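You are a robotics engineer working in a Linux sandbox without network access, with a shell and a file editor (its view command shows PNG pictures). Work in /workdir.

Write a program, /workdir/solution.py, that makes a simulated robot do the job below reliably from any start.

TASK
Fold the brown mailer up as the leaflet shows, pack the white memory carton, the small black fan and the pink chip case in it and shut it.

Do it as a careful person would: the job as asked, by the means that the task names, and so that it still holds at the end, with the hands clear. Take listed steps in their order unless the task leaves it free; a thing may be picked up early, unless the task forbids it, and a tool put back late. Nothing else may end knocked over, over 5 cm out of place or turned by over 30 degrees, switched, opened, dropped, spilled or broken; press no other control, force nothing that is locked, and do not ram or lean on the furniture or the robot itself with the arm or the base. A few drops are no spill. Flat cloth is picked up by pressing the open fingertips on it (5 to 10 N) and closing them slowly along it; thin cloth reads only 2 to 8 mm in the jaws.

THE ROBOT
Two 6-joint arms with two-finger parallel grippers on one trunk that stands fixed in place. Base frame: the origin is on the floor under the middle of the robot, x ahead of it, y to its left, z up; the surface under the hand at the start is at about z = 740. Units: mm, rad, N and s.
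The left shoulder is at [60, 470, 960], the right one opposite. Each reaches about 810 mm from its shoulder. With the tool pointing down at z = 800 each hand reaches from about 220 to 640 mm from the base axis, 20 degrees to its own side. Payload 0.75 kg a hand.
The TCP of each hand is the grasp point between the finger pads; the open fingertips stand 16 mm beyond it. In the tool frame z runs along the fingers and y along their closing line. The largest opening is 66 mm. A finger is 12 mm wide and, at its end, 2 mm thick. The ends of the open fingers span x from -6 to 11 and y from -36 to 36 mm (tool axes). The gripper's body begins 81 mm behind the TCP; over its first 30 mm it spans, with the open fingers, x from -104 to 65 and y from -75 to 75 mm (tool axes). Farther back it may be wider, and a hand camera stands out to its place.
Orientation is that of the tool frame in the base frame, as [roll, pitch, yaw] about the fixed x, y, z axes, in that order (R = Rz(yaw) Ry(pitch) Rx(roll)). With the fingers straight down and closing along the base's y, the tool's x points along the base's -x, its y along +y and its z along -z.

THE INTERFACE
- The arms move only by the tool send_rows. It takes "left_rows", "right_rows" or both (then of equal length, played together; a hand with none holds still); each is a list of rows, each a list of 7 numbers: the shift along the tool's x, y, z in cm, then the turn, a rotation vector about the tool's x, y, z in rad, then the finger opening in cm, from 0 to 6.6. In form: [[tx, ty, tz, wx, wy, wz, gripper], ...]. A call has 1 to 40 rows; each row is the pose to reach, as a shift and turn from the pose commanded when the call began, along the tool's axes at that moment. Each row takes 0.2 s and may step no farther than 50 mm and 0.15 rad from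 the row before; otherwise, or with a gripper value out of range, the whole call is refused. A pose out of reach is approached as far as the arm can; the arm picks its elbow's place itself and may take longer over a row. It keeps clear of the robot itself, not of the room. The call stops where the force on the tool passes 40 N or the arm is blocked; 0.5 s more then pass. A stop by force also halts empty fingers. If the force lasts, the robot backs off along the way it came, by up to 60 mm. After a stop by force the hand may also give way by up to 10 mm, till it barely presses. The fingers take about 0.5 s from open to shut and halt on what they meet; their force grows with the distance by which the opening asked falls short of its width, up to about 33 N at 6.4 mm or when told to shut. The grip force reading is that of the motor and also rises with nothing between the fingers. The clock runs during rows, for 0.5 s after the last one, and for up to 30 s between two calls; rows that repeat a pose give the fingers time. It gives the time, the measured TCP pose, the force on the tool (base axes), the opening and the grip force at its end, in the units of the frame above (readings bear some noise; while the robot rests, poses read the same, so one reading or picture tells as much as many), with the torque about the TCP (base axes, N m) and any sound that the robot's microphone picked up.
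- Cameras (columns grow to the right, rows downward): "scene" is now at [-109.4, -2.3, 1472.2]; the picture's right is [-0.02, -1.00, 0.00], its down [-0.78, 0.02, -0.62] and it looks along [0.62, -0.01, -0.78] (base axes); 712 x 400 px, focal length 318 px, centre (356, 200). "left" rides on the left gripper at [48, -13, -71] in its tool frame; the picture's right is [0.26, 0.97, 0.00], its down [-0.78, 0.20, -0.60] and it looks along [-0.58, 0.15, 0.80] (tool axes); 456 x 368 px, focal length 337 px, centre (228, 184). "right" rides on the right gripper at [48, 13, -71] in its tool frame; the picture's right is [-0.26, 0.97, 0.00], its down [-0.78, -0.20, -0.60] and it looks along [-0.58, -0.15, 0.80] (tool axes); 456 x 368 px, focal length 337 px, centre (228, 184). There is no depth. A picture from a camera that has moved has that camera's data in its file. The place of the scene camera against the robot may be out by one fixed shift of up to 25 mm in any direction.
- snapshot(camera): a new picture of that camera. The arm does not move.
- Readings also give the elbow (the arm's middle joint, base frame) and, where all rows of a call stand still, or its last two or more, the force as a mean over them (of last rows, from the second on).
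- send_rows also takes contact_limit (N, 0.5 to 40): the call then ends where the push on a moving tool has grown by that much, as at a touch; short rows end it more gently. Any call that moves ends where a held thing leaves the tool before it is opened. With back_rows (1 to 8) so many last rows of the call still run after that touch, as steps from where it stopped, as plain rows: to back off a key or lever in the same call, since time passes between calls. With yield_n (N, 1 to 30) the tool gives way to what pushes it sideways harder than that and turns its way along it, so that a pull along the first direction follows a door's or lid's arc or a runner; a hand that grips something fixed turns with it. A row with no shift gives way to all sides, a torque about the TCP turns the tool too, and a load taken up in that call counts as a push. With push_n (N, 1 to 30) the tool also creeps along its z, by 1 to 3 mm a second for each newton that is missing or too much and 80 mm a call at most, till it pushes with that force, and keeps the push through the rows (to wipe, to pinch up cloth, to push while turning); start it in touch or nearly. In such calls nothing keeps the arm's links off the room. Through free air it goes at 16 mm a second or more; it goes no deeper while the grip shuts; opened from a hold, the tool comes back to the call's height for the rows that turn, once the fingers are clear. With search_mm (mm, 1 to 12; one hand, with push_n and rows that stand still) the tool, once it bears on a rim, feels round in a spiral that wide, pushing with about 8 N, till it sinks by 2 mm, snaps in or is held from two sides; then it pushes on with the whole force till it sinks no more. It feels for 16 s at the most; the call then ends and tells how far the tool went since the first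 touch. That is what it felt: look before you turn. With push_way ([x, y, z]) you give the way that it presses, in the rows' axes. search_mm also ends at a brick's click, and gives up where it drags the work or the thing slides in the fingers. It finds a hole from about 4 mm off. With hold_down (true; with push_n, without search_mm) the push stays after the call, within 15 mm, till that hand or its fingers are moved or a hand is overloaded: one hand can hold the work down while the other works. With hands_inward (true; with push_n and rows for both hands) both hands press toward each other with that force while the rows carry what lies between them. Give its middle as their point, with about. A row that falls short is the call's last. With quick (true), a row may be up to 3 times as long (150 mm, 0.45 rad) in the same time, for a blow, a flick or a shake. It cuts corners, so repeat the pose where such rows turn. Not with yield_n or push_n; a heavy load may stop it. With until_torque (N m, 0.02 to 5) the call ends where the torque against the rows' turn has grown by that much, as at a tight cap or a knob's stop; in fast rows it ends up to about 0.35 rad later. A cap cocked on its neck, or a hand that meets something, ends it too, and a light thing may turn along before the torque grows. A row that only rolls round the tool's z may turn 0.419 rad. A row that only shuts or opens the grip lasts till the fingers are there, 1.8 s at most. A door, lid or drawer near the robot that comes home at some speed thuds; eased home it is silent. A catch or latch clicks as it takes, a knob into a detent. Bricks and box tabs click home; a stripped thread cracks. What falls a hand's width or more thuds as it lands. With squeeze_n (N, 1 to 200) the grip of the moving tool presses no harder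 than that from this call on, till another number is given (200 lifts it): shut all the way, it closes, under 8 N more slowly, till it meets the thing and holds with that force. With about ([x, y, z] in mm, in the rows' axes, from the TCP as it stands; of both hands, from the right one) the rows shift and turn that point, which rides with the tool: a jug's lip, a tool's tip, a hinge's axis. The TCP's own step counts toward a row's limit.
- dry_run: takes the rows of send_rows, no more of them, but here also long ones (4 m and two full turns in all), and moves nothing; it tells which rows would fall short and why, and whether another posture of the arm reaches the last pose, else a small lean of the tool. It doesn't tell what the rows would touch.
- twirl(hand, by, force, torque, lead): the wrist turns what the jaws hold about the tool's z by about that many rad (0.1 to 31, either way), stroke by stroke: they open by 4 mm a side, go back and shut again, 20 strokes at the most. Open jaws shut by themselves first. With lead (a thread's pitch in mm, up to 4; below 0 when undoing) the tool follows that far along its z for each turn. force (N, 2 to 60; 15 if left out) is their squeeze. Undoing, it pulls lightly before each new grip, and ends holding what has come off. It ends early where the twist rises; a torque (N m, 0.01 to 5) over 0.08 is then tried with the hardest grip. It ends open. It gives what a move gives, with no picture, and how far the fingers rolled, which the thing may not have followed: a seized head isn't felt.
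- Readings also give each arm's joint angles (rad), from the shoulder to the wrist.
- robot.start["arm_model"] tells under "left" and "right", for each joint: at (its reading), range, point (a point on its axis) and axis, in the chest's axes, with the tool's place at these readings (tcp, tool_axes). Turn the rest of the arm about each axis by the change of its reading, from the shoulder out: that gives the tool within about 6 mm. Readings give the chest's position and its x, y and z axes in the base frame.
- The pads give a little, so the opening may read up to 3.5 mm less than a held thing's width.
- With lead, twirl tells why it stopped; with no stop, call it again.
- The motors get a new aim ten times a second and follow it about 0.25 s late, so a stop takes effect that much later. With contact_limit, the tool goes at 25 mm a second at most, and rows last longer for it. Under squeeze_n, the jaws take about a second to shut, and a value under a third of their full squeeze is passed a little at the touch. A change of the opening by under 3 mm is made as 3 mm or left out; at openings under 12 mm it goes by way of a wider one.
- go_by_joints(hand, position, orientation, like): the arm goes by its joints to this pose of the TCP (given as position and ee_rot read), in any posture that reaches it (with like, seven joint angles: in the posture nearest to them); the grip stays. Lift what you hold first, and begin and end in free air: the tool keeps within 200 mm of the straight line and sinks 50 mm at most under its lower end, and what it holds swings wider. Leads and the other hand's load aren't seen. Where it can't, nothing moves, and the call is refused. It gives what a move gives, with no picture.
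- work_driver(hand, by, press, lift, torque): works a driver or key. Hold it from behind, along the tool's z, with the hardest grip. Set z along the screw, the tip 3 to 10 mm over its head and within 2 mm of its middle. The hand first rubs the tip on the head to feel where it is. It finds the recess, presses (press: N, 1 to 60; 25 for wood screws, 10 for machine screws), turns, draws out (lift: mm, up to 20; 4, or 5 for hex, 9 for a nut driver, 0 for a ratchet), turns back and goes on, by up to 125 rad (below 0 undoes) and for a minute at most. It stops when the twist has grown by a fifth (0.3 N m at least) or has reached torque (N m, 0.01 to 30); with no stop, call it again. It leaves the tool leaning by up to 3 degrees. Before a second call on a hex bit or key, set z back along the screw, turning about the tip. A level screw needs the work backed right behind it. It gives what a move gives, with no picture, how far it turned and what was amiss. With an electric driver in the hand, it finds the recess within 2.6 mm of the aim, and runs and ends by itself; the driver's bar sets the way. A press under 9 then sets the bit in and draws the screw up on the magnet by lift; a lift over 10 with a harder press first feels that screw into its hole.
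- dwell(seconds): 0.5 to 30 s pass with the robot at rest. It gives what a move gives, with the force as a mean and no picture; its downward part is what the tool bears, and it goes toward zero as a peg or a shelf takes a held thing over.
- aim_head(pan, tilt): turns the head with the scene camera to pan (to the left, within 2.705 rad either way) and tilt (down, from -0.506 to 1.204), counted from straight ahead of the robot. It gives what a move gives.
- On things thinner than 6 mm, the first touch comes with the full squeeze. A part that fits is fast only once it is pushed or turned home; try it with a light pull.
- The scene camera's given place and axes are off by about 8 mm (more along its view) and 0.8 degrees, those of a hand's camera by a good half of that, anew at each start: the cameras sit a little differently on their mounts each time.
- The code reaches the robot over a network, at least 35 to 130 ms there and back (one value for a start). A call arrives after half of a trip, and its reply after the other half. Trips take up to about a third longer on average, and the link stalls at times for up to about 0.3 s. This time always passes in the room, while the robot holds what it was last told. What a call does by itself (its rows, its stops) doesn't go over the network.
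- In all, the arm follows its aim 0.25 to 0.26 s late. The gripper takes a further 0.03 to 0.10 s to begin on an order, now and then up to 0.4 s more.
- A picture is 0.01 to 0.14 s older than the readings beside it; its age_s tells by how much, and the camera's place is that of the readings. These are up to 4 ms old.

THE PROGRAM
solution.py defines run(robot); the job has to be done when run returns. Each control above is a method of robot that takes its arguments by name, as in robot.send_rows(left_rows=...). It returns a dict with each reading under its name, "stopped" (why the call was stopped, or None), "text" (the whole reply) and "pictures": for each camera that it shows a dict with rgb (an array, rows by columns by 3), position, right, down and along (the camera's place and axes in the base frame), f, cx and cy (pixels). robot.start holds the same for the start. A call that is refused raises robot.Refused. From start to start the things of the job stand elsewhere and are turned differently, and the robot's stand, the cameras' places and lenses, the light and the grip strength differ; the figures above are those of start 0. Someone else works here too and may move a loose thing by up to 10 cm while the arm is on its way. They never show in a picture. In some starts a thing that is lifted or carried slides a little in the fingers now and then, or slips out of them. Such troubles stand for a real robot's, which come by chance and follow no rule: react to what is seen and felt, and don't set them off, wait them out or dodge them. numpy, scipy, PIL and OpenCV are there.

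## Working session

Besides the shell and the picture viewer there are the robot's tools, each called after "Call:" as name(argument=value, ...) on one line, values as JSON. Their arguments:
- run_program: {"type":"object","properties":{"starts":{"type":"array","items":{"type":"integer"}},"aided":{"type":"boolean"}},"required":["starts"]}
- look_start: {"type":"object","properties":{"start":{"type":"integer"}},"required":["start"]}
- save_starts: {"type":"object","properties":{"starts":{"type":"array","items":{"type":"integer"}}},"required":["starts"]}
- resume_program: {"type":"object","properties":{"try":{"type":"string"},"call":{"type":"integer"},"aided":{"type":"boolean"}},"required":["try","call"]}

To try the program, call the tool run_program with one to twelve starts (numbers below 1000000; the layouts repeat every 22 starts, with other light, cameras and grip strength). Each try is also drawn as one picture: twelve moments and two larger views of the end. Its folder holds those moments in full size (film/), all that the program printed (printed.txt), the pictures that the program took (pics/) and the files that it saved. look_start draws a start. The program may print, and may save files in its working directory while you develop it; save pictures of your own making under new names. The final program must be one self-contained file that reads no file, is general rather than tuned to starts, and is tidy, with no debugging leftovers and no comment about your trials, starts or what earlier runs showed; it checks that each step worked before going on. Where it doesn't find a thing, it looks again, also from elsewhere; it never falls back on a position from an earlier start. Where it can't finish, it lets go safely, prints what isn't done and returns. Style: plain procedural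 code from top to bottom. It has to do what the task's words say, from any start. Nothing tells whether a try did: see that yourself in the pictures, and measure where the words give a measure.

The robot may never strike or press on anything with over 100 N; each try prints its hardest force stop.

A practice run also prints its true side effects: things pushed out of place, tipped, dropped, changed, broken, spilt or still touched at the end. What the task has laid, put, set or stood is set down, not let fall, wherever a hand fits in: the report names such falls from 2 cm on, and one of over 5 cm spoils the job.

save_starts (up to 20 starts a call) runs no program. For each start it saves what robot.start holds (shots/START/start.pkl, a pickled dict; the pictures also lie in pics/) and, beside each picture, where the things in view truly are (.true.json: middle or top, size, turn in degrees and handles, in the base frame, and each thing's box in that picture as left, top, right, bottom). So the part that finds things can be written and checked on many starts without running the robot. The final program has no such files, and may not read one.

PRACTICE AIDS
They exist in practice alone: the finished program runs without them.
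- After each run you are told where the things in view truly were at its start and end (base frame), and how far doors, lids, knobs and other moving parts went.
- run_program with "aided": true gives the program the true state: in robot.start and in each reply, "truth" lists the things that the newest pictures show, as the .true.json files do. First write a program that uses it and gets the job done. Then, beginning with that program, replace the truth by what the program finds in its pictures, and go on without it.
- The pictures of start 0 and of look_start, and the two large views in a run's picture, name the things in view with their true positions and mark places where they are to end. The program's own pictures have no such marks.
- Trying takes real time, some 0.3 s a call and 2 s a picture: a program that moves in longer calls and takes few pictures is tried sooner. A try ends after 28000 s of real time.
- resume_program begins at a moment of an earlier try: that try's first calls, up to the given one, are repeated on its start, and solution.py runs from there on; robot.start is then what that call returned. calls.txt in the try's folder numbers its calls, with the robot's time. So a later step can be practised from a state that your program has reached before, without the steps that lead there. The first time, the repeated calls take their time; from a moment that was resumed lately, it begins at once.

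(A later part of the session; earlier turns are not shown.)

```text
truly, at the end (base frame, mm): brown mailer left wall top middle [412.0, 199.0, 805.0], turned to 83.1 degrees (shut 90.0, open 0.0); brown mailer right wall top middle [410.0, 8.0, 805.0], turned to 82.2 degrees (shut 90.0, open 0.0); brown mailer left outer wall middle [412.0, 202.0, 773.0], turned to 89.6 degrees (shut 90.0, open 0.0); brown mailer right outer wall middle [410.0, 5.0, 773.0], turned to 89.6 degrees (shut 90.0, open 0.0); brown mailer left lid wing middle [413.0, 189.0, 779.0], turned to 94.0 degrees (shut 90.0, open 0.0); brown mailer left inner wall middle [412.0, 195.0, 774.0], turned to 96.2 degrees (shut 90.0, open 0.0); brown mailer right lid wing middle [411.0, 18.0, 779.0], turned to 93.3 degrees (shut 90.0, open 0.0); brown mailer right inner wall middle [410.0, 12.0, 774.0], turned to 97.1 degrees (shut 90.0, open 0.0); order board middle [419.0, -257.0, 744.0], turned -76.0 degrees; brown mailer lid middle [412.0, 103.0, 802.0], turned to 91.4 degrees (shut 90.0, open 0.0); brown mailer front wall middle [352.0, 104.0, 773.0], turned to 89.5 degrees (shut 90.0, open 0.0); brown mailer tuck flap middle [355.0, 104.0, 772.0], turned to 88.1 degrees (shut 90.0, open 0.0); brown mailer back wall middle [469.0, 103.0, 773.0], turned to 90.9 degrees (shut 90.0, open 0.0); blue t-shirt middle [652.0, 408.0, 784.0], its own corners (two of the hem, then the upper outer ends) [[558.0, 400.0, 743.0], [662.0, 426.0, 742.0], [571.0, 283.0, 752.0], [584.0, 467.0, 741.0]], the middle of its top edge [761.0, 376.0, 744.0], 12% lying open; mailer leaflet middle [760.0, -45.0, 873.0], turned -101.0 degrees
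truly, parts that move: brown mailer right inner wall turns from 90 (shut) to 0 (open) degrees: 0 at the start, 0 to 110.6 on the way, 97.1 at the end; brown mailer back wall turns from 90 (shut) to 0 (open) degrees: -0 at the start, -0 to 162.5 on the way, 90.9 at the end; brown mailer right wall top turns from 90 (shut) to 0 (open) degrees: 0 at the start, -0.2 to 98.6 on the way, 82.2 at the end; brown mailer left back ear turns from 90 (shut) to 0 (open) degrees: 0 at the start, -78.7 to 161.4 on the way, 89.5 at the end; brown mailer right outer wall turns from 90 (shut) to 0 (open) degrees: -0 at the start, -1.8 to 90.6 on the way, 89.6 at the end; brown mailer right back ear turns from 90 (shut) to 0 (open) degrees: 0 at the start, -78.7 to 160.3 on the way, 89.8 at the end; brown mailer lid turns from 90 (shut) to 0 (open) degrees: -0 at the start, -59 to 91.5 on the way, 91.4 at the end; brown mailer left outer wall turns from 90 (shut) to 0 (open) degrees: -0 at the start, -1.5 to 90.6 on the way, 89.6 at the end
The mailer is folded, packed and shut.

start 105: the program ran to its end; ended at 1027 s after 478 calls; force stops 0; side effects: none; picture: runs/091_start105/film.png
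truly, at the start (base frame, mm): brown mailer middle [273.0, 163.0, 741.0], turned -65.0 degrees; white memory carton middle [410.0, -237.0, 756.0], turned -112.0 degrees; brown mailer inside top [276.0, 165.0, 743.0], turned -65.0 degrees; small black fan middle [331.0, -206.0, 756.0], turned -108.0 degrees; pink chip case middle [486.0, -267.0, 756.0], turned -117.0 degrees; brown mailer right outer wall middle [327.0, 45.0, 741.0], turned to -0.0 degrees (shut 90.0, open 0.0); brown mailer right back ear middle [404.0, 90.0, 741.0], turned to 0.0 degrees (shut 90.0, open 0.0); brown mailer right wall top middle [341.0, 13.0, 741.0], turned to 0.0 degrees (shut 90.0, open 0.0); brown mailer back wall middle [355.0, 201.0, 741.0], turned to -0.0 degrees (shut 90.0, open 0.0); brown mailer right inner wall middle [356.0, -18.0, 741.0], turned to 0.0 degrees (shut 90.0, open 0.0); brown mailer right front ear middle [242.0, 16.0, 741.0], turned to -0.0 degrees (shut 90.0, open 0.0); brown mailer right lid wing middle [482.0, 138.0, 741.0], turned to 0.0 degrees (shut 90.0, open 0.0); brown mailer front wall middle [191.0, 126.0, 741.0], turned to 0.0 degrees (shut 90.0, open 0.0); brown mailer lid middle [436.0, 238.0, 741.0], turned to -0.0 degrees (shut 90.0, open 0.0); order board middle [410.0, -237.0, 744.0], turned -112.0 degrees; brown mailer left back ear middle [303.0, 311.0, 741.0], turned to 0.0 degrees (shut 90.0, open 0.0)
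truly, at the end (base frame, mm): brown mailer left wall top middle [398.0, 196.0, 805.0], turned to 81.2 degrees (shut 90.0, open 0.0); brown mailer right wall top middle [397.0, 6.0, 805.0], turned to 83.3 degrees (shut 90.0, open 0.0); brown mailer left outer wall middle [399.0, 200.0, 773.0], turned to 89.6 degrees (shut 90.0, open 0.0); brown mailer left lid wing middle [399.0, 188.0, 779.0], turned to 91.2 degrees (shut 90.0, open 0.0); brown mailer right outer wall middle [397.0, 3.0, 773.0], turned to 89.6 degrees (shut 90.0, open 0.0); brown mailer left inner wall middle [398.0, 193.0, 775.0], turned to 98.1 degrees (shut 90.0, open 0.0); brown mailer right inner wall middle [397.0, 10.0, 774.0], turned to 96.0 degrees (shut 90.0, open 0.0); brown mailer right lid wing middle [398.0, 16.0, 779.0], turned to 94.6 degrees (shut 90.0, open 0.0); order board middle [410.0, -237.0, 744.0], turned -112.0 degrees; brown mailer lid middle [399.0, 101.0, 802.0], turned to 91.5 degrees (shut 90.0, open 0.0); brown mailer front wall middle [339.0, 102.0, 773.0], turned to 89.5 degrees (shut 90.0, open 0.0); brown mailer tuck flap middle [342.0, 102.0, 772.0], turned to 88.1 degrees (shut 90.0, open 0.0); brown mailer back wall middle [456.0, 101.0, 773.0], turned to 90.8 degrees (shut 90.0, open 0.0); blue t-shirt middle [651.0, 458.0, 784.0], its own corners (two of the hem, then the upper outer ends) [[558.0, 450.0, 743.0], [662.0, 476.0, 742.0], [571.0, 333.0, 752.0], [583.0, 517.0, 741.0]], the middle of its top edge [761.0, 427.0, 744.0], 12% lying open
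truly, parts that move: brown mailer right outer wall turns from 90 (shut) to 0 (open) degrees: -0 at the start, -1.7 to 90.5 on the way, 89.6 at the end; brown mailer right back ear turns from 90 (shut) to 0 (open) degrees: 0 at the start, -44.4 to 153.9 on the way, 89.5 at the end; brown mailer right wall top turns from 90 (shut) to 0 (open) degrees: 0 at the start, -0.2 to 98.6 on the way, 83.3 at the end; brown mailer back wall turns from 90 (shut) to 0 (open) degrees: -0 at the start, -0 to 162.4 on the way, 90.8 at the end; brown mailer right inner wall turns from 90 (shut) to 0 (open) degrees: 0 at the start, 0 to 110.2 on the way, 96 at the end; brown mailer right front ear turns from 90 (shut) to 0 (open) degrees: -0 at the start, -0 to 166 on the way, 91 at the end; brown mailer right lid wing turns from 90 (shut) to 0 (open) degrees: 0 at the start, -20.2 to 158.7 on the way, 94.6 at the end; brown mailer front wall turns from 90 (shut) to 0 (open) degrees: 0 at the start, 0 to 101 on the way, 89.5 at the end
The mailer is folded, packed and shut.

start 106: the program ran to its end; ended at 1068 s after 474 calls; force stops 0; side effects: none; picture: runs/091_start106/film.png
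truly, at the start (base frame, mm): brown mailer middle [409.0, 205.0, 741.0], turned -88.0 degrees; white memory carton middle [503.0, -183.0, 756.0], turned -127.0 degrees; brown mailer inside top [413.0, 205.0, 743.0], turned -88.0 degrees; small black fan middle [435.0, -131.0, 756.0], turned -123.0 degrees; pink chip case middle [568.0, -233.0, 756.0], turned -132.0 degrees; brown mailer right front ear middle [324.0, 81.0, 741.0], turned to -0.0 degrees (shut 90.0, open 0.0); brown mailer front wall middle [319.0, 202.0, 741.0], turned to 0.0 degrees (shut 90.0, open 0.0); brown mailer right outer wall middle [413.0, 75.0, 741.0], turned to -0.0 degrees (shut 90.0, open 0.0); brown mailer right wall top middle [414.0, 40.0, 741.0], turned to 0.0 degrees (shut 90.0, open 0.0); brown mailer right inner wall middle [415.0, 5.0, 741.0], turned to 0.0 degrees (shut 90.0, open 0.0); brown mailer left front ear middle [317.0, 323.0, 741.0], turned to -0.0 degrees (shut 90.0, open 0.0); order board middle [503.0, -183.0, 744.0], turned -127.0 degrees; brown mailer right back ear middle [502.0, 86.0, 741.0], turned to 0.0 degrees (shut 90.0, open 0.0); brown mailer back wall middle [500.0, 207.0, 741.0], turned to -0.0 degrees (shut 90.0, open 0.0); brown mailer left outer wall middle [406.0, 334.0, 741.0], turned to -0.0 degrees (shut 90.0, open 0.0); brown mailer left wall top middle [405.0, 369.0, 741.0], turned to 0.0 degrees (shut 90.0, open 0.0)
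truly, at the end (base frame, mm): brown mailer right wall top middle [407.0, 6.0, 805.0], turned to 82.5 degrees (shut 90.0, open 0.0); brown mailer left wall top middle [404.0, 196.0, 805.0], turned to 80.8 degrees (shut 90.0, open 0.0); brown mailer right outer wall middle [407.0, 3.0, 773.0], turned to 89.6 degrees (shut 90.0, open 0.0); brown mailer left outer wall middle [404.0, 200.0, 773.0], turned to 89.6 degrees (shut 90.0, open 0.0); brown mailer left lid wing middle [405.0, 188.0, 779.0], turned to 90.7 degrees (shut 90.0, open 0.0); brown mailer right inner wall middle [407.0, 10.0, 774.0], turned to 96.8 degrees (shut 90.0, open 0.0); brown mailer left inner wall middle [404.0, 192.0, 775.0], turned to 98.4 degrees (shut 90.0, open 0.0); brown mailer right lid wing middle [408.0, 17.0, 779.0], turned to 96.7 degrees (shut 90.0, open 0.0); order board middle [500.0, -189.0, 744.0], turned -125.0 degrees; brown mailer lid middle [406.0, 101.0, 802.0], turned to 91.3 degrees (shut 90.0, open 0.0); brown mailer front wall middle [347.0, 100.0, 773.0], turned to 89.4 degrees (shut 90.0, open 0.0); brown mailer tuck flap middle [350.0, 100.0, 772.0], turned to 88.3 degrees (shut 90.0, open 0.0); brown mailer back wall middle [464.0, 102.0, 773.0], turned to 91.0 degrees (shut 90.0, open 0.0); blue t-shirt middle [702.0, 508.0, 784.0], its own corners (two of the hem, then the upper outer ends) [[608.0, 500.0, 743.0], [712.0, 526.0, 742.0], [621.0, 383.0, 752.0], [634.0, 567.0, 741.0]], the middle of its top edge [811.0, 476.0, 744.0], 12% lying open; red thumb nut middle [578.0, -492.0, 850.0], turned -90.0 degrees
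truly, parts that move: brown mailer right front ear turns from 90 (shut) to 0 (open) degrees: -0 at the start, -0 to 167.8 on the way, 90 at the end; brown mailer front wall turns from 90 (shut) to 0 (open) degrees: 0 at the start, 0 to 100.2 on the way, 89.4 at the end; brown mailer right outer wall turns from 90 (shut) to 0 (open) degrees: -0 at the start, -1.7 to 90.5 on the way, 89.6 at the end; brown mailer right wall top turns from 90 (shut) to 0 (open) degrees: 0 at the start, -0.2 to 98.8 on the way, 82.5 at the end; brown mailer right inner wall turns from 90 (shut) to 0 (open) degrees: 0 at the start, -0.1 to 111.5 on the way, 96.8 at the end; brown mailer left front ear turns from 90 (shut) to 0 (open) degrees: -0 at the start, -1.1 to 164.8 on the way, 89.7 at the end; brown mailer right back ear turns from 90 (shut) to 0 (open) degrees: 0 at the start, -78 to 154.7 on the way, 90 at the end; brown mailer back wall turns from 90 (shut) to 0 (open) degrees: -0 at the start, -0 to 162.3 on the way, 91 at the end
The mailer is folded, packed and shut.

start 107: the program ran to its end; ended at 1030 s after 459 calls; force stops 0; side effects: none; picture: runs/091_start107/film.png
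truly, at the start (base frame, mm): brown mailer middle [248.0, 62.0, 741.0], turned -102.0 degrees; white memory carton middle [438.0, -331.0, 756.0], turned -119.0 degrees; brown mailer inside top [251.0, 61.0, 743.0], turned -102.0 degrees; small black fan middle [364.0, -290.0, 756.0], turned -115.0 degrees; pink chip case middle [510.0, -371.0, 756.0], turned -124.0 degrees; brown mailer right back ear middle [310.0, -75.0, 741.0], turned to 0.0 degrees (shut 90.0, open 0.0); brown mailer back wall middle [336.0, 43.0, 741.0], turned to -0.0 degrees (shut 90.0, open 0.0); brown mailer right outer wall middle [221.0, -66.0, 741.0], turned to -0.0 degrees (shut 90.0, open 0.0); brown mailer right lid wing middle [401.0, -83.0, 741.0], turned to 0.0 degrees (shut 90.0, open 0.0); brown mailer lid middle [423.0, 25.0, 741.0], turned to -0.0 degrees (shut 90.0, open 0.0); brown mailer right inner wall middle [207.0, -133.0, 741.0], turned to 0.0 degrees (shut 90.0, open 0.0); brown mailer left back ear middle [360.0, 162.0, 741.0], turned to 0.0 degrees (shut 90.0, open 0.0); brown mailer left outer wall middle [274.0, 189.0, 741.0], turned to -0.0 degrees (shut 90.0, open 0.0); order board middle [438.0, -331.0, 744.0], turned -119.0 degrees; brown mailer left lid wing middle [446.0, 133.0, 741.0], turned to 0.0 degrees (shut 90.0, open 0.0); brown mailer tuck flap middle [507.0, 8.0, 741.0], turned to -0.0 degrees (shut 90.0, open 0.0)
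truly, at the end (base frame, mm): brown mailer left wall top middle [401.0, 197.0, 805.0], turned to 80.9 degrees (shut 90.0, open 0.0); brown mailer right wall top middle [404.0, 7.0, 805.0], turned to 83.6 degrees (shut 90.0, open 0.0); brown mailer left outer wall middle [401.0, 201.0, 773.0], turned to 89.6 degrees (shut 90.0, open 0.0); brown mailer left inner wall middle [401.0, 194.0, 775.0], turned to 98.4 degrees (shut 90.0, open 0.0); brown mailer left lid wing middle [402.0, 188.0, 779.0], turned to 94.0 degrees (shut 90.0, open 0.0); brown mailer right outer wall middle [404.0, 4.0, 773.0], turned to 89.6 degrees (shut 90.0, open 0.0); brown mailer right lid wing middle [405.0, 16.0, 779.0], turned to 92.7 degrees (shut 90.0, open 0.0); brown mailer right inner wall middle [404.0, 11.0, 774.0], turned to 95.7 degrees (shut 90.0, open 0.0); brown mailer lid middle [403.0, 102.0, 802.0], turned to 91.5 degrees (shut 90.0, open 0.0); brown mailer front wall middle [343.0, 101.0, 773.0], turned to 89.6 degrees (shut 90.0, open 0.0); brown mailer tuck flap middle [346.0, 101.0, 772.0], turned to 88.1 degrees (shut 90.0, open 0.0); order board middle [438.0, -331.0, 744.0], turned -119.0 degrees; brown mailer back wall middle [461.0, 103.0, 773.0], turned to 90.8 degrees (shut 90.0, open 0.0); blue t-shirt middle [652.0, 358.0, 784.0], its own corners (two of the hem, then the upper outer ends) [[558.0, 350.0, 743.0], [662.0, 376.0, 742.0], [571.0, 233.0, 752.0], [584.0, 417.0, 741.0]], the middle of its top edge [761.0, 326.0, 744.0], 12% lying open
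truly, parts that move: brown mailer right back ear turns from 90 (shut) to 0 (open) degrees: 0 at the start, -77.7 to 153.8 on the way, 89.5 at the end; brown mailer back wall turns from 90 (shut) to 0 (open) degrees: -0 at the start, -0 to 162.2 on the way, 90.8 at the end; brown mailer right outer wall turns from 90 (shut) to 0 (open) degrees: -0 at the start, -1.7 to 90.4 on the way, 89.6 at the end; brown mailer right lid wing turns from 90 (shut) to 0 (open) degrees: 0 at the start, -16.9 to 155.8 on the way, 92.7 at the end; brown mailer lid turns from 90 (shut) to 0 (open) degrees: -0 at the start, -57.6 to 91.5 on the way, 91.5 at the end; brown mailer right inner wall turns from 90 (shut) to 0 (open) degrees: 0 at the start, 0 to 110.4 on the way, 95.7 at the end; brown mailer left back ear turns from 90 (shut) to 0 (open) degrees: 0 at the start, -77.7 to 160.3 on the way, 89.5 at the end; brown mailer left outer wall turns from 90 (shut) to 0 (open) degrees: -0 at the start, -1.4 to 90.5 on the way, 89.6 at the end
The mailer is folded, packed and shut.

start 108: the program ran to its end; ended at 983 s after 447 calls; force stops 1, the hardest at 40 N; side effects: none; picture: runs/091_start108/film.png
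truly, at the start (base frame, mm): brown mailer middle [342.0, 222.0, 741.0], turned -106.0 degrees; white memory carton middle [512.0, -158.0, 756.0], turned 175.0 degrees; brown mailer inside top [346.0, 221.0, 743.0], turned -106.0 degrees; small black fan middle [519.0, -74.0, 756.0], turned 179.0 degrees; pink chip case middle [505.0, -240.0, 756.0], turned 170.0 degrees; brown mailer right inner wall middle [288.0, 31.0, 741.0], turned to 0.0 degrees (shut 90.0, open 0.0); brown mailer right outer wall middle [307.0, 97.0, 741.0], turned to -0.0 degrees (shut 90.0, open 0.0); order board middle [512.0, -158.0, 744.0], turned 175.0 degrees; brown mailer right wall top middle [298.0, 64.0, 741.0], turned to 0.0 degrees (shut 90.0, open 0.0); brown mailer right front ear middle [224.0, 130.0, 741.0], turned to -0.0 degrees (shut 90.0, open 0.0); brown mailer front wall middle [255.0, 247.0, 741.0], turned to 0.0 degrees (shut 90.0, open 0.0); brown mailer right back ear middle [395.0, 82.0, 741.0], turned to 0.0 degrees (shut 90.0, open 0.0); brown mailer back wall middle [429.0, 198.0, 741.0], turned to -0.0 degrees (shut 90.0, open 0.0); brown mailer right lid wing middle [486.0, 68.0, 741.0], turned to 0.0 degrees (shut 90.0, open 0.0); brown mailer lid middle [515.0, 174.0, 741.0], turned to -0.0 degrees (shut 90.0, open 0.0); brown mailer left outer wall middle [377.0, 348.0, 741.0], turned to -0.0 degrees (shut 90.0, open 0.0)
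truly, at the end (base frame, mm): brown mailer left wall top middle [394.0, 192.0, 805.0], turned to 81.6 degrees (shut 90.0, open 0.0); brown mailer right wall top middle [393.0, 2.0, 805.0], turned to 83.1 degrees (shut 90.0, open 0.0); brown mailer left outer wall middle [394.0, 195.0, 773.0], turned to 89.6 degrees (shut 90.0, open 0.0); brown mailer right outer wall middle [393.0, -2.0, 773.0], turned to 89.6 degrees (shut 90.0, open 0.0); brown mailer left lid wing middle [395.0, 184.0, 779.0], turned to 90.9 degrees (shut 90.0, open 0.0); brown mailer left inner wall middle [394.0, 188.0, 774.0], turned to 97.7 degrees (shut 90.0, open 0.0); brown mailer right inner wall middle [393.0, 6.0, 774.0], turned to 96.2 degrees (shut 90.0, open 0.0); brown mailer right lid wing middle [393.0, 12.0, 779.0], turned to 94.7 degrees (shut 90.0, open 0.0); order board middle [511.0, -160.0, 744.0], turned 175.0 degrees; brown mailer lid middle [394.0, 97.0, 802.0], turned to 91.1 degrees (shut 90.0, open 0.0); brown mailer front wall middle [334.0, 97.0, 773.0], turned to 89.2 degrees (shut 90.0, open 0.0); brown mailer tuck flap middle [337.0, 97.0, 772.0], turned to 88.5 degrees (shut 90.0, open 0.0); brown mailer back wall middle [452.0, 96.0, 773.0], turned to 91.2 degrees (shut 90.0, open 0.0); red thumb nut middle [578.0, -492.0, 850.0], turned -90.0 degrees
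truly, parts that move: brown mailer right inner wall turns from 90 (shut) to 0 (open) degrees: 0 at the start, 0 to 109.8 on the way, 96.2 at the end; brown mailer right outer wall turns from 90 (shut) to 0 (open) degrees: -0 at the start, -1.7 to 90.5 on the way, 89.6 at the end; brown mailer right wall top turns from 90 (shut) to 0 (open) degrees: 0 at the start, -0.3 to 98.8 on the way, 83.1 at the end; brown mailer right front ear turns from 90 (shut) to 0 (open) degrees: -0 at the start, -0 to 162.4 on the way, 90.5 at the end; brown mailer front wall turns from 90 (shut) to 0 (open) degrees: 0 at the start, 0 to 100.1 on the way, 89.2 at the end; brown mailer right back ear turns from 90 (shut) to 0 (open) degrees: 0 at the start, -41.1 to 156.9 on the way, 90.5 at the end; brown mailer back wall turns from 90 (shut) to 0 (open) degrees: -0 at the start, -0 to 161.2 on the way, 91.2 at the end; brown mailer right lid wing turns from 90 (shut) to 0 (open) degrees: 0 at the start, -10.7 to 159 on the way, 94.7 at the end
The mailer is folded, packed and shut.

start 109: the program ran to its end; ended at 1000 s after 462 calls; force stops 0; side effects: none; picture: runs/091_start109/film.png
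truly, at the start (base frame, mm): brown mailer middle [339.0, 232.0, 741.0], turned -84.0 degrees; white memory carton middle [374.0, -202.0, 756.0], turned -170.0 degrees; brown mailer inside top [343.0, 233.0, 743.0], turned -84.0 degrees; small black fan middle [359.0, -118.0, 756.0], turned -166.0 degrees; pink chip case middle [389.0, -283.0, 756.0], turned -175.0 degrees; brown mailer back wall middle [429.0, 242.0, 741.0], turned to -0.0 degrees (shut 90.0, open 0.0); brown mailer right outer wall middle [353.0, 103.0, 741.0], turned to -0.0 degrees (shut 90.0, open 0.0); brown mailer right back ear middle [441.0, 121.0, 741.0], turned to 0.0 degrees (shut 90.0, open 0.0); brown mailer front wall middle [250.0, 222.0, 741.0], turned to 0.0 degrees (shut 90.0, open 0.0); brown mailer right wall top middle [357.0, 68.0, 741.0], turned to 0.0 degrees (shut 90.0, open 0.0); brown mailer right front ear middle [264.0, 102.0, 741.0], turned to -0.0 degrees (shut 90.0, open 0.0); brown mailer right inner wall middle [361.0, 34.0, 741.0], turned to 0.0 degrees (shut 90.0, open 0.0); brown mailer lid middle [518.0, 252.0, 741.0], turned to -0.0 degrees (shut 90.0, open 0.0); brown mailer right lid wing middle [530.0, 142.0, 741.0], turned to 0.0 degrees (shut 90.0, open 0.0); brown mailer left outer wall middle [325.0, 361.0, 741.0], turned to -0.0 degrees (shut 90.0, open 0.0); brown mailer left back ear middle [415.0, 362.0, 741.0], turned to 0.0 degrees (shut 90.0, open 0.0)
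truly, at the end (base frame, mm): brown mailer left wall top middle [399.0, 206.0, 805.0], turned to 80.5 degrees (shut 90.0, open 0.0); brown mailer right wall top middle [399.0, 15.0, 805.0], turned to 82.2 degrees (shut 90.0, open 0.0); order board middle [374.0, -210.0, 744.0], turned -171.0 degrees; brown mailer left outer wall middle [399.0, 209.0, 773.0], turned to 89.6 degrees (shut 90.0, open 0.0); brown mailer left lid wing middle [400.0, 197.0, 779.0], turned to 91.1 degrees (shut 90.0, open 0.0); brown mailer right outer wall middle [399.0, 12.0, 773.0], turned to 89.6 degrees (shut 90.0, open 0.0); brown mailer left inner wall middle [399.0, 202.0, 775.0], turned to 98.8 degrees (shut 90.0, open 0.0); brown mailer right lid wing middle [400.0, 24.0, 779.0], turned to 92.1 degrees (shut 90.0, open 0.0); brown mailer right inner wall middle [399.0, 19.0, 774.0], turned to 97.0 degrees (shut 90.0, open 0.0); brown mailer lid middle [400.0, 110.0, 802.0], turned to 91.5 degrees (shut 90.0, open 0.0); brown mailer front wall middle [340.0, 110.0, 773.0], turned to 89.6 degrees (shut 90.0, open 0.0); brown mailer tuck flap middle [343.0, 110.0, 772.0], turned to 88.1 degrees (shut 90.0, open 0.0); brown mailer back wall middle [458.0, 110.0, 773.0], turned to 90.8 degrees (shut 90.0, open 0.0); blue t-shirt middle [702.0, 508.0, 784.0], its own corners (two of the hem, then the upper outer ends) [[608.0, 500.0, 743.0], [712.0, 526.0, 742.0], [621.0, 383.0, 752.0], [634.0, 567.0, 741.0]], the middle of its top edge [811.0, 476.0, 744.0], 12% lying open
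truly, parts that move: brown mailer back wall turns from 90 (shut) to 0 (open) degrees: -0 at the start, -0 to 162.6 on the way, 90.8 at the end; brown mailer right outer wall turns from 90 (shut) to 0 (open) degrees: -0 at the start, -1.8 to 90.5 on the way, 89.6 at the end; brown mailer right back ear turns from 90 (shut) to 0 (open) degrees: 0 at the start, -44.8 to 155.9 on the way, 89.5 at the end; brown mailer front wall turns from 90 (shut) to 0 (open) degrees: 0 at the start, 0 to 101.3 on the way, 89.6 at the end; brown mailer right wall top turns from 90 (shut) to 0 (open) degrees: 0 at the start, -0.2 to 99 on the way, 82.2 at the end; brown mailer right front ear turns from 90 (shut) to 0 (open) degrees: -0 at the start, -1 to 160.7 on the way, 90.7 at the end; brown mailer right inner wall turns from 90 (shut) to 0 (open) degrees: 0 at the start, 0 to 110.3 on the way, 97 at the end; brown mailer lid turns from 90 (shut) to 0 (open) degrees: -0 at the start, -59.3 to 91.5 on the way, 91.5 at the end
The mailer is folded, packed and shut.

start 116: the program ran to its end; ended at 1044 s after 464 calls; force stops 0; side effects: none; picture: runs/091_start116/film.png
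truly, at the start (base frame, mm): brown mailer middle [341.0, 49.0, 741.0], turned -77.0 degrees; white memory carton middle [401.0, -261.0, 756.0], turned -85.0 degrees; brown mailer inside top [345.0, 50.0, 743.0], turned -77.0 degrees; small black fan middle [316.0, -269.0, 756.0], turned -81.0 degrees; pink chip case middle [482.0, -254.0, 756.0], turned -90.0 degrees; order board middle [401.0, -261.0, 744.0], turned -85.0 degrees; brown mailer right inner wall middle [384.0, -146.0, 741.0], turned to 0.0 degrees (shut 90.0, open 0.0); brown mailer front wall middle [253.0, 29.0, 741.0], turned to 0.0 degrees (shut 90.0, open 0.0); brown mailer right wall top middle [377.0, -112.0, 741.0], turned to 0.0 degrees (shut 90.0, open 0.0); brown mailer left front ear middle [227.0, 148.0, 741.0], turned to -0.0 degrees (shut 90.0, open 0.0); brown mailer left outer wall middle [312.0, 176.0, 741.0], turned to -0.0 degrees (shut 90.0, open 0.0); brown mailer right front ear middle [280.0, -89.0, 741.0], turned to -0.0 degrees (shut 90.0, open 0.0); brown mailer right outer wall middle [369.0, -78.0, 741.0], turned to -0.0 degrees (shut 90.0, open 0.0); brown mailer back wall middle [429.0, 69.0, 741.0], turned to -0.0 degrees (shut 90.0, open 0.0); brown mailer left wall top middle [305.0, 210.0, 741.0], turned to 0.0 degrees (shut 90.0, open 0.0); brown mailer left back ear middle [401.0, 187.0, 741.0], turned to 0.0 degrees (shut 90.0, open 0.0)
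truly, at the end (base frame, mm): brown mailer left wall top middle [405.0, 196.0, 805.0], turned to 81.7 degrees (shut 90.0, open 0.0); brown mailer right wall top middle [406.0, 5.0, 805.0], turned to 83.0 degrees (shut 90.0, open 0.0); brown mailer left outer wall middle [405.0, 199.0, 773.0], turned to 89.6 degrees (shut 90.0, open 0.0); brown mailer left lid wing middle [406.0, 188.0, 779.0], turned to 89.1 degrees (shut 90.0, open 0.0); brown mailer left inner wall middle [405.0, 192.0, 774.0], turned to 97.6 degrees (shut 90.0, open 0.0); brown mailer right outer wall middle [406.0, 2.0, 773.0], turned to 89.6 degrees (shut 90.0, open 0.0); brown mailer right lid wing middle [406.0, 14.0, 779.0], turned to 92.6 degrees (shut 90.0, open 0.0); brown mailer right inner wall middle [406.0, 9.0, 774.0], turned to 96.3 degrees (shut 90.0, open 0.0); order board middle [401.0, -261.0, 744.0], turned -85.0 degrees; brown mailer lid middle [406.0, 100.0, 802.0], turned to 91.4 degrees (shut 90.0, open 0.0); brown mailer front wall middle [346.0, 100.0, 773.0], turned to 89.5 degrees (shut 90.0, open 0.0); brown mailer tuck flap middle [349.0, 100.0, 772.0], turned to 88.2 degrees (shut 90.0, open 0.0); brown mailer back wall middle [464.0, 101.0, 773.0], turned to 90.9 degrees (shut 90.0, open 0.0); blue t-shirt middle [702.0, 358.0, 784.0], its own corners (two of the hem, then the upper outer ends) [[608.0, 350.0, 743.0], [712.0, 376.0, 742.0], [621.0, 233.0, 752.0], [634.0, 417.0, 741.0]], the middle of its top edge [811.0, 326.0, 744.0], 12% lying open
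truly, parts that move: brown mailer right inner wall turns from 90 (shut) to 0 (open) degrees: 0 at the start, -0.1 to 110.6 on the way, 96.3 at the end; brown mailer front wall turns from 90 (shut) to 0 (open) degrees: 0 at the start, 0 to 100.1 on the way, 89.5 at the end; brown mailer right wall top turns from 90 (shut) to 0 (open) degrees: 0 at the start, -0.1 to 98.7 on the way, 83 at the end; brown mailer left front ear turns from 90 (shut) to 0 (open) degrees: -0 at the start, -1.3 to 160.3 on the way, 89.5 at the end; brown mailer left outer wall turns from 90 (shut) to 0 (open) degrees: -0 at the start, -0 to 90.5 on the way, 89.6 at the end; brown mailer right front ear turns from 90 (shut) to 0 (open) degrees: -0 at the start, -0 to 161.1 on the way, 90.9 at the end; brown mailer right outer wall turns from 90 (shut) to 0 (open) degrees: -0 at the start, -1.8 to 90.5 on the way, 89.6 at the end; brown mailer back wall turns from 90 (shut) to 0 (open) degrees: -0 at the start, -0 to 162.2 on the way, 90.9 at the end
The mailer is folded, packed and shut.
```

```bash
cd /workdir && cat tmp/m88.py && python3 tmp/m88.py 091 && for d in runs/091_start*; do echo "== $d"; cat $d/printed.txt | head -20; done; grep -n -i "stop" runs/091_start108/calls.txt | head
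```

```text
import glob,cv2,numpy as np,sys
rows=[]
for r in sorted(glob.glob('runs/%s_*'%sys.argv[1])):
    P=sorted(glob.glob(r+'/pics/*_scene.png')); H=sorted(glob.glob(r+'/pics/*_right.png'))
    def crop(p): return cv2.resize(cv2.imread(p)[120:260,245:385],(210,210),interpolation=cv2.INTER_CUBIC)
    im=np.hstack([crop(P[-4]),crop(P[-1])]); cv2.putText(im,r[-2:],(4,18),0,.6,(0,255,255),2); rows.append(im)
cv2.imwrite('tmp/a.png',np.vstack([np.hstack(rows[i:i+3]) for i in range(0,12,3)]))
== runs/091_start100
The mailer is folded, packed and shut.
== runs/091_start102
The mailer is folded, packed and shut.
== runs/091_start103
The mailer is folded, packed and shut.
== runs/091_start105
The mailer is folded, packed and shut.
== runs/091_start106
The mailer is folded, packed and shut.
== runs/091_start107
The mailer is folded, packed and shut.
== runs/091_start108
The mailer is folded, packed and shut.
== runs/091_start109
The mailer is folded, packed and shut.
== runs/091_start116
The mailer is folded, packed and shut.
== runs/091_start94
The mailer is folded, packed and shut.
== runs/091_start98
The mailer is folded, packed and shut.
== runs/091_start99
The mailer is folded, packed and shut.
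```

View /workdir/tmp/a.png

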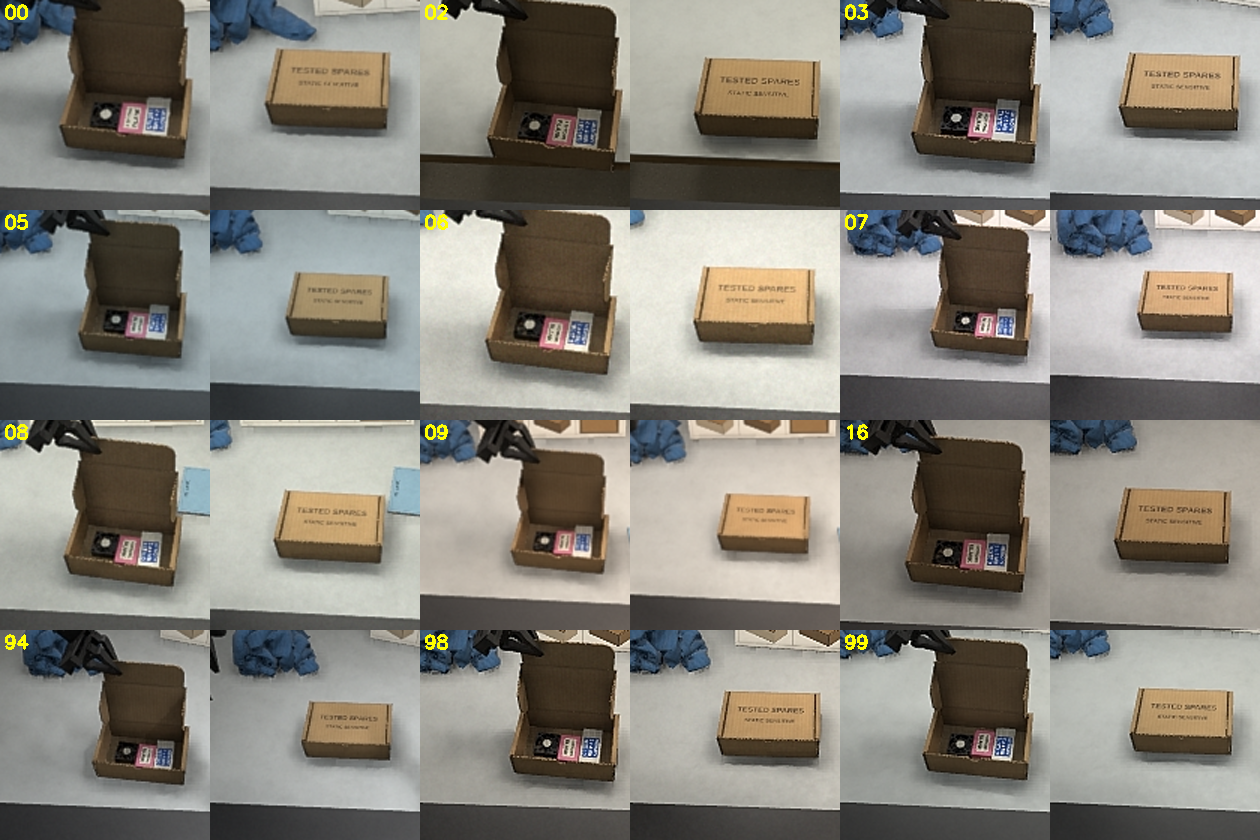

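```bash
cd /workdir && ls runs/091_start108 && head -5 runs/091_start108/calls.txt && wc -l runs/091_start108/calls.txt && grep -n "#" solution.py | head -60
```

```text
calls.txt
film
film.png
pics
printed.txt
solution.py
1 1.2 s aim_head
2 5.7 s send_rows
3 6.5 s go_by_joints
4 11.6 s send_rows
5 12.4 s go_by_joints
447 runs/091_start108/calls.txt
34:# ---------------------------------------------------------------- poses
89:# ---------------------------------------------------------------- kinematics
145:# ---------------------------------------------------------------- moving
155:            # A stop leaves both arms commanded to rest where they are.
216:                # Open fingers hold nothing: they only lost touch with the card.
359:# ---------------------------------------------------------------- the mailer
360:# Its frame: origin under the middle of the base, u (x) toward the lid, v (y) to the left.
408:# ---------------------------------------------------------------- pictures
541:# ---------------------------------------------------------------- finding the blank, and calibrating on it
685:# ---------------------------------------------------------------- following the mailer
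823:# ---------------------------------------------------------------- room on the table
864:# ---------------------------------------------------------------- handling the mailer
922:# ---------------------------------------------------------------- the front and back walls
1072:        # Tilted straight away from its shoulder, the wrist would lock: the hand then leans aside a little.
1108:# ---------------------------------------------------------------- the ears and the side walls
1269:# ---------------------------------------------------------------- packing
1519:# ---------------------------------------------------------------- the wings, the tuck and the lid
1563:            # Held by the tuck alone, the mailer may have tipped: let it settle and take it afresh.
1673:# ---------------------------------------------------------------- the job
```

```bash
cd /workdir && sed -n 1519,1600p solution.py; cmp solution.py runs/091_start108/solution.py && echo same; for d in runs/091_start*; do echo -n "$d: "; ls $d/pics/*_scene.png | sed 's/.*pics\///; s/_scene.png//' | tail -12 | tr '\n' ' '; echo; done; grep -n -E "open\(|np\.load|pickle|imread|imwrite|truth" solution.py
```

```text
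# ---------------------------------------------------------------- the wings, the tuck and the lid

def tuck_grip(lid, tuck, v, yaw, sideways=0, depth=22):
    """The pose of a hand that pinches the tuck, leaning sideways toward the side that it is not on."""
    point = on_panel('tuck', [236.1 + depth, v, CARD / 2], dict(back=88, lid=lid, tuck=tuck))
    return on_box(turn(Y, 2 - lid - tuck) @ lean(yaw, sideways, yaw), point)


def take_tuck(hand):
    """Pinch the tuck with the hand leaning aside, and hold the lid upright by it."""
    def holding(lid):
        return tuck_grip(lid, 0, 45 * SIDES[hand], -90 * SIDES[hand], 45, 25)
    for _ in attempts('the tuck does not stay in the fingers'):
        grip = holding(angle('back') + angle('lid') - 88)
        swing(hand, backed(grip, 75), [holding(0)], grip=66, squeeze_n=200)
        place(hand, grip, tolerance=3)
        set_grip(hand, 0, rest=3)
        if holds(hand):
            move(hand, holding(0), step=10, push=-5 * Z)
            return
        let_go_of_tuck(hand)


def let_go_of_tuck(hand, **expected):
    set_grip(hand, 66, rest=2)
    move(hand, backed(aimed(hand), 80))
    look(lid=-10, **expected)


def fold_wing(hand, holder):
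    """Sweep a wing far round with closed fingers, while the other hand holds the lid."""
    s, name = SIDES[hand], hand + ' wing'
    R = lean(-80 * s, 70, -80 * s)

    def behind(wing, out=36, gap=6):
        return on_box(R, on_panel(name, [190, s * (87.3 + out), CARD / 2 - gap], {'back': 88, name: wing}))
    for attempt in attempts('the %s wing does not stay in' % hand, 4):
        start, end, least = min(angle(name), 0) - 5, 157 + 3 * attempt, 83 - 3 * attempt
        swing(hand, behind(start, 110, 25), [behind(-20), behind(end)], grip=0, squeeze_n=200)
        place(hand, behind(start, gap=18), tolerance=3)
        move(hand, [behind(wing) for wing in (*range(0, 141, 20), 150, end)], step=12)
        wait(10)
        move(hand, [behind(wing, gap=10) for wing in (140, 120, 100, 80, 60)] + [behind(50, 110, 15)], step=20)
        if not glance(holder, {'lid': 0, name: 90}) or angle(name) <= least:
            # Held by the tuck alone, the mailer may have tipped: let it settle and take it afresh.
            let_go_of_tuck(holder, **{name: 90})
            take_tuck(holder)
        if angle(name) > least:
            return


def hold_wall():
    """Nudge the mailer with the right fingertips to know where its wall is, then press on its top, clear of the wing."""
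    corner = [-1.7, 0, 16]

    def fingertips(v, z):
        return on_box(lean(90, 70, 90), [0, v, z], corner)

    def felt():
        return apply(inverse(NOW['box']), tip('right', corner))
    swing('right', fingertips(-160, 110), [fingertips(-93, 58)], grip=56, squeeze_n=200)
    for attempt in attempts('the fingertips do not stay on the wall', 4):
        place('right', [fingertips(-125, 66), fingertips(-112, 59)], tolerance=2)
        move('right', fingertips(-93, 59), step=3, rest=2)
        NOW['box'] = NOW['box'] @ pose(np.eye(3), Y * (felt()[1] + 99.6))
        move('right', [fingertips(-106, 60), fingertips(-106, 88)], step=10)
        place('right', fingertips(attempt - 91.5, 83), step=6)
        move('right', fingertips(attempt - 91.5, 74), step=4, push=NOW['box'][:3, :3] @ [0, 2, -10], rest=3)
        if felt()[2] > 67:
            return


def leave_wall():
    leave('right', [0, -6, 16], [0, -100, 50])


def fold_tuck():
    """Pinch the tuck, fold it over, and bring the lid forward with it."""
    def path(*stages):
        return [tuck_grip(lid, tuck, 30, -90) for lid, tuck in stages]
    lid = angle('back') + angle('lid') - 88
    tuck = max(angle('tuck'), -lid)
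same
runs/091_start100: 393 408 415 441 453 459 471 478 490 498 519 533 
runs/091_start102: 360 383 398 412 419 444 456 462 474 482 499 512 
runs/091_start103: 376 399 410 425 433 459 471 478 491 499 518 531 
runs/091_start105: 361 382 396 412 419 445 457 464 476 484 502 515 
runs/091_start106: 366 386 397 410 417 441 453 460 472 480 497 511 
runs/091_start107: 343 364 379 395 403 426 438 445 457 465 482 496 
runs/091_start108: 335 359 369 382 389 413 425 432 444 452 472 485 
runs/091_start109: 355 377 388 401 408 431 443 449 461 469 487 500 
runs/091_start116: 356 375 388 401 408 431 443 450 462 470 487 500 
runs/091_start94: 343 365 376 391 398 422 434 441 453 461 478 491 
runs/091_start98: 362 388 402 417 424 449 461 468 480 488 508 521 
runs/091_start99: 352 372 383 398 405 429 441 448 460 468 486 500 
```

View /workdir/runs/091_start108/film.png

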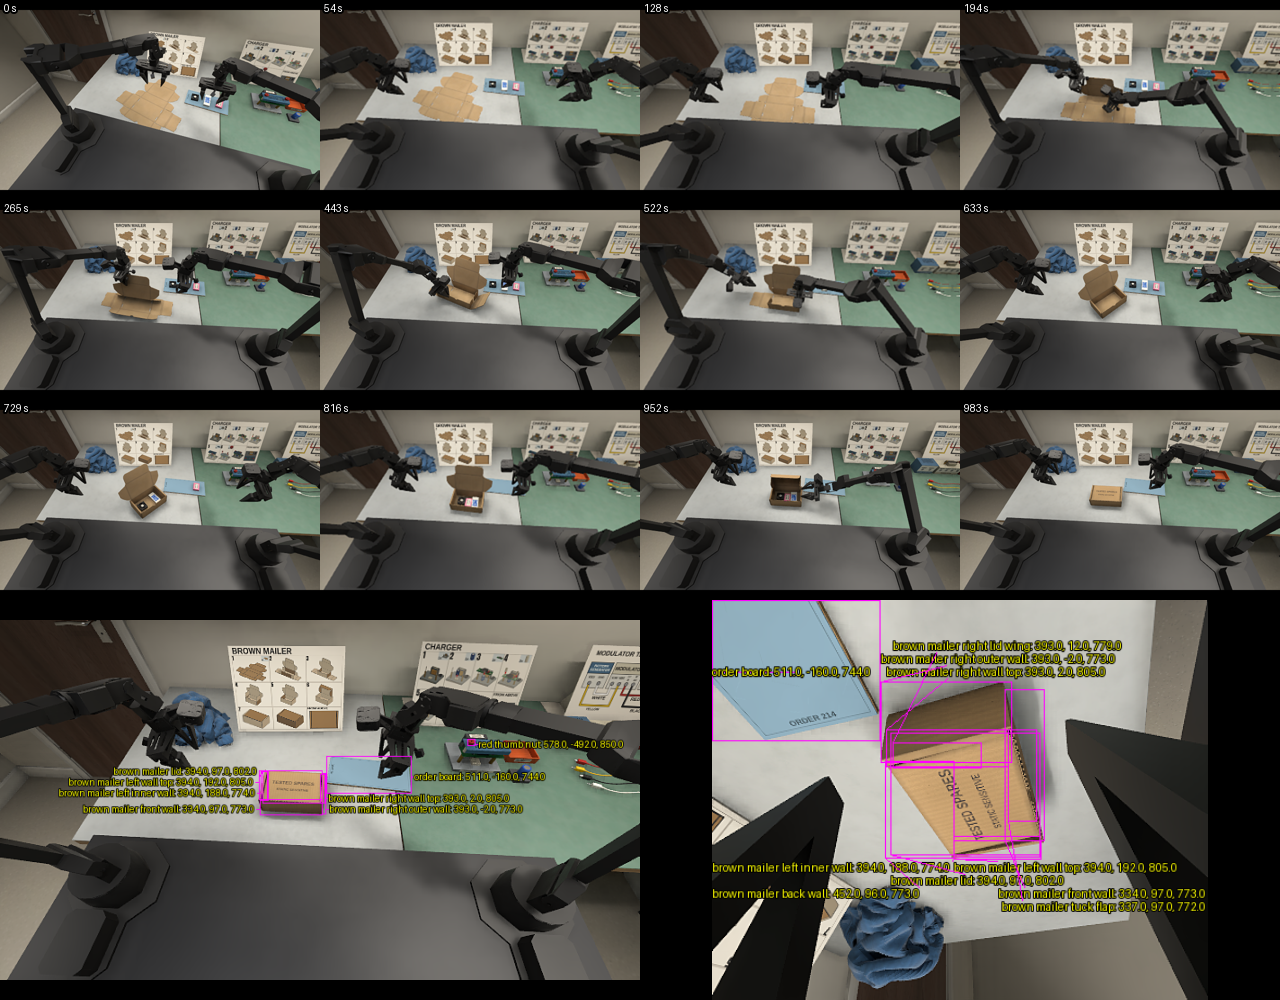

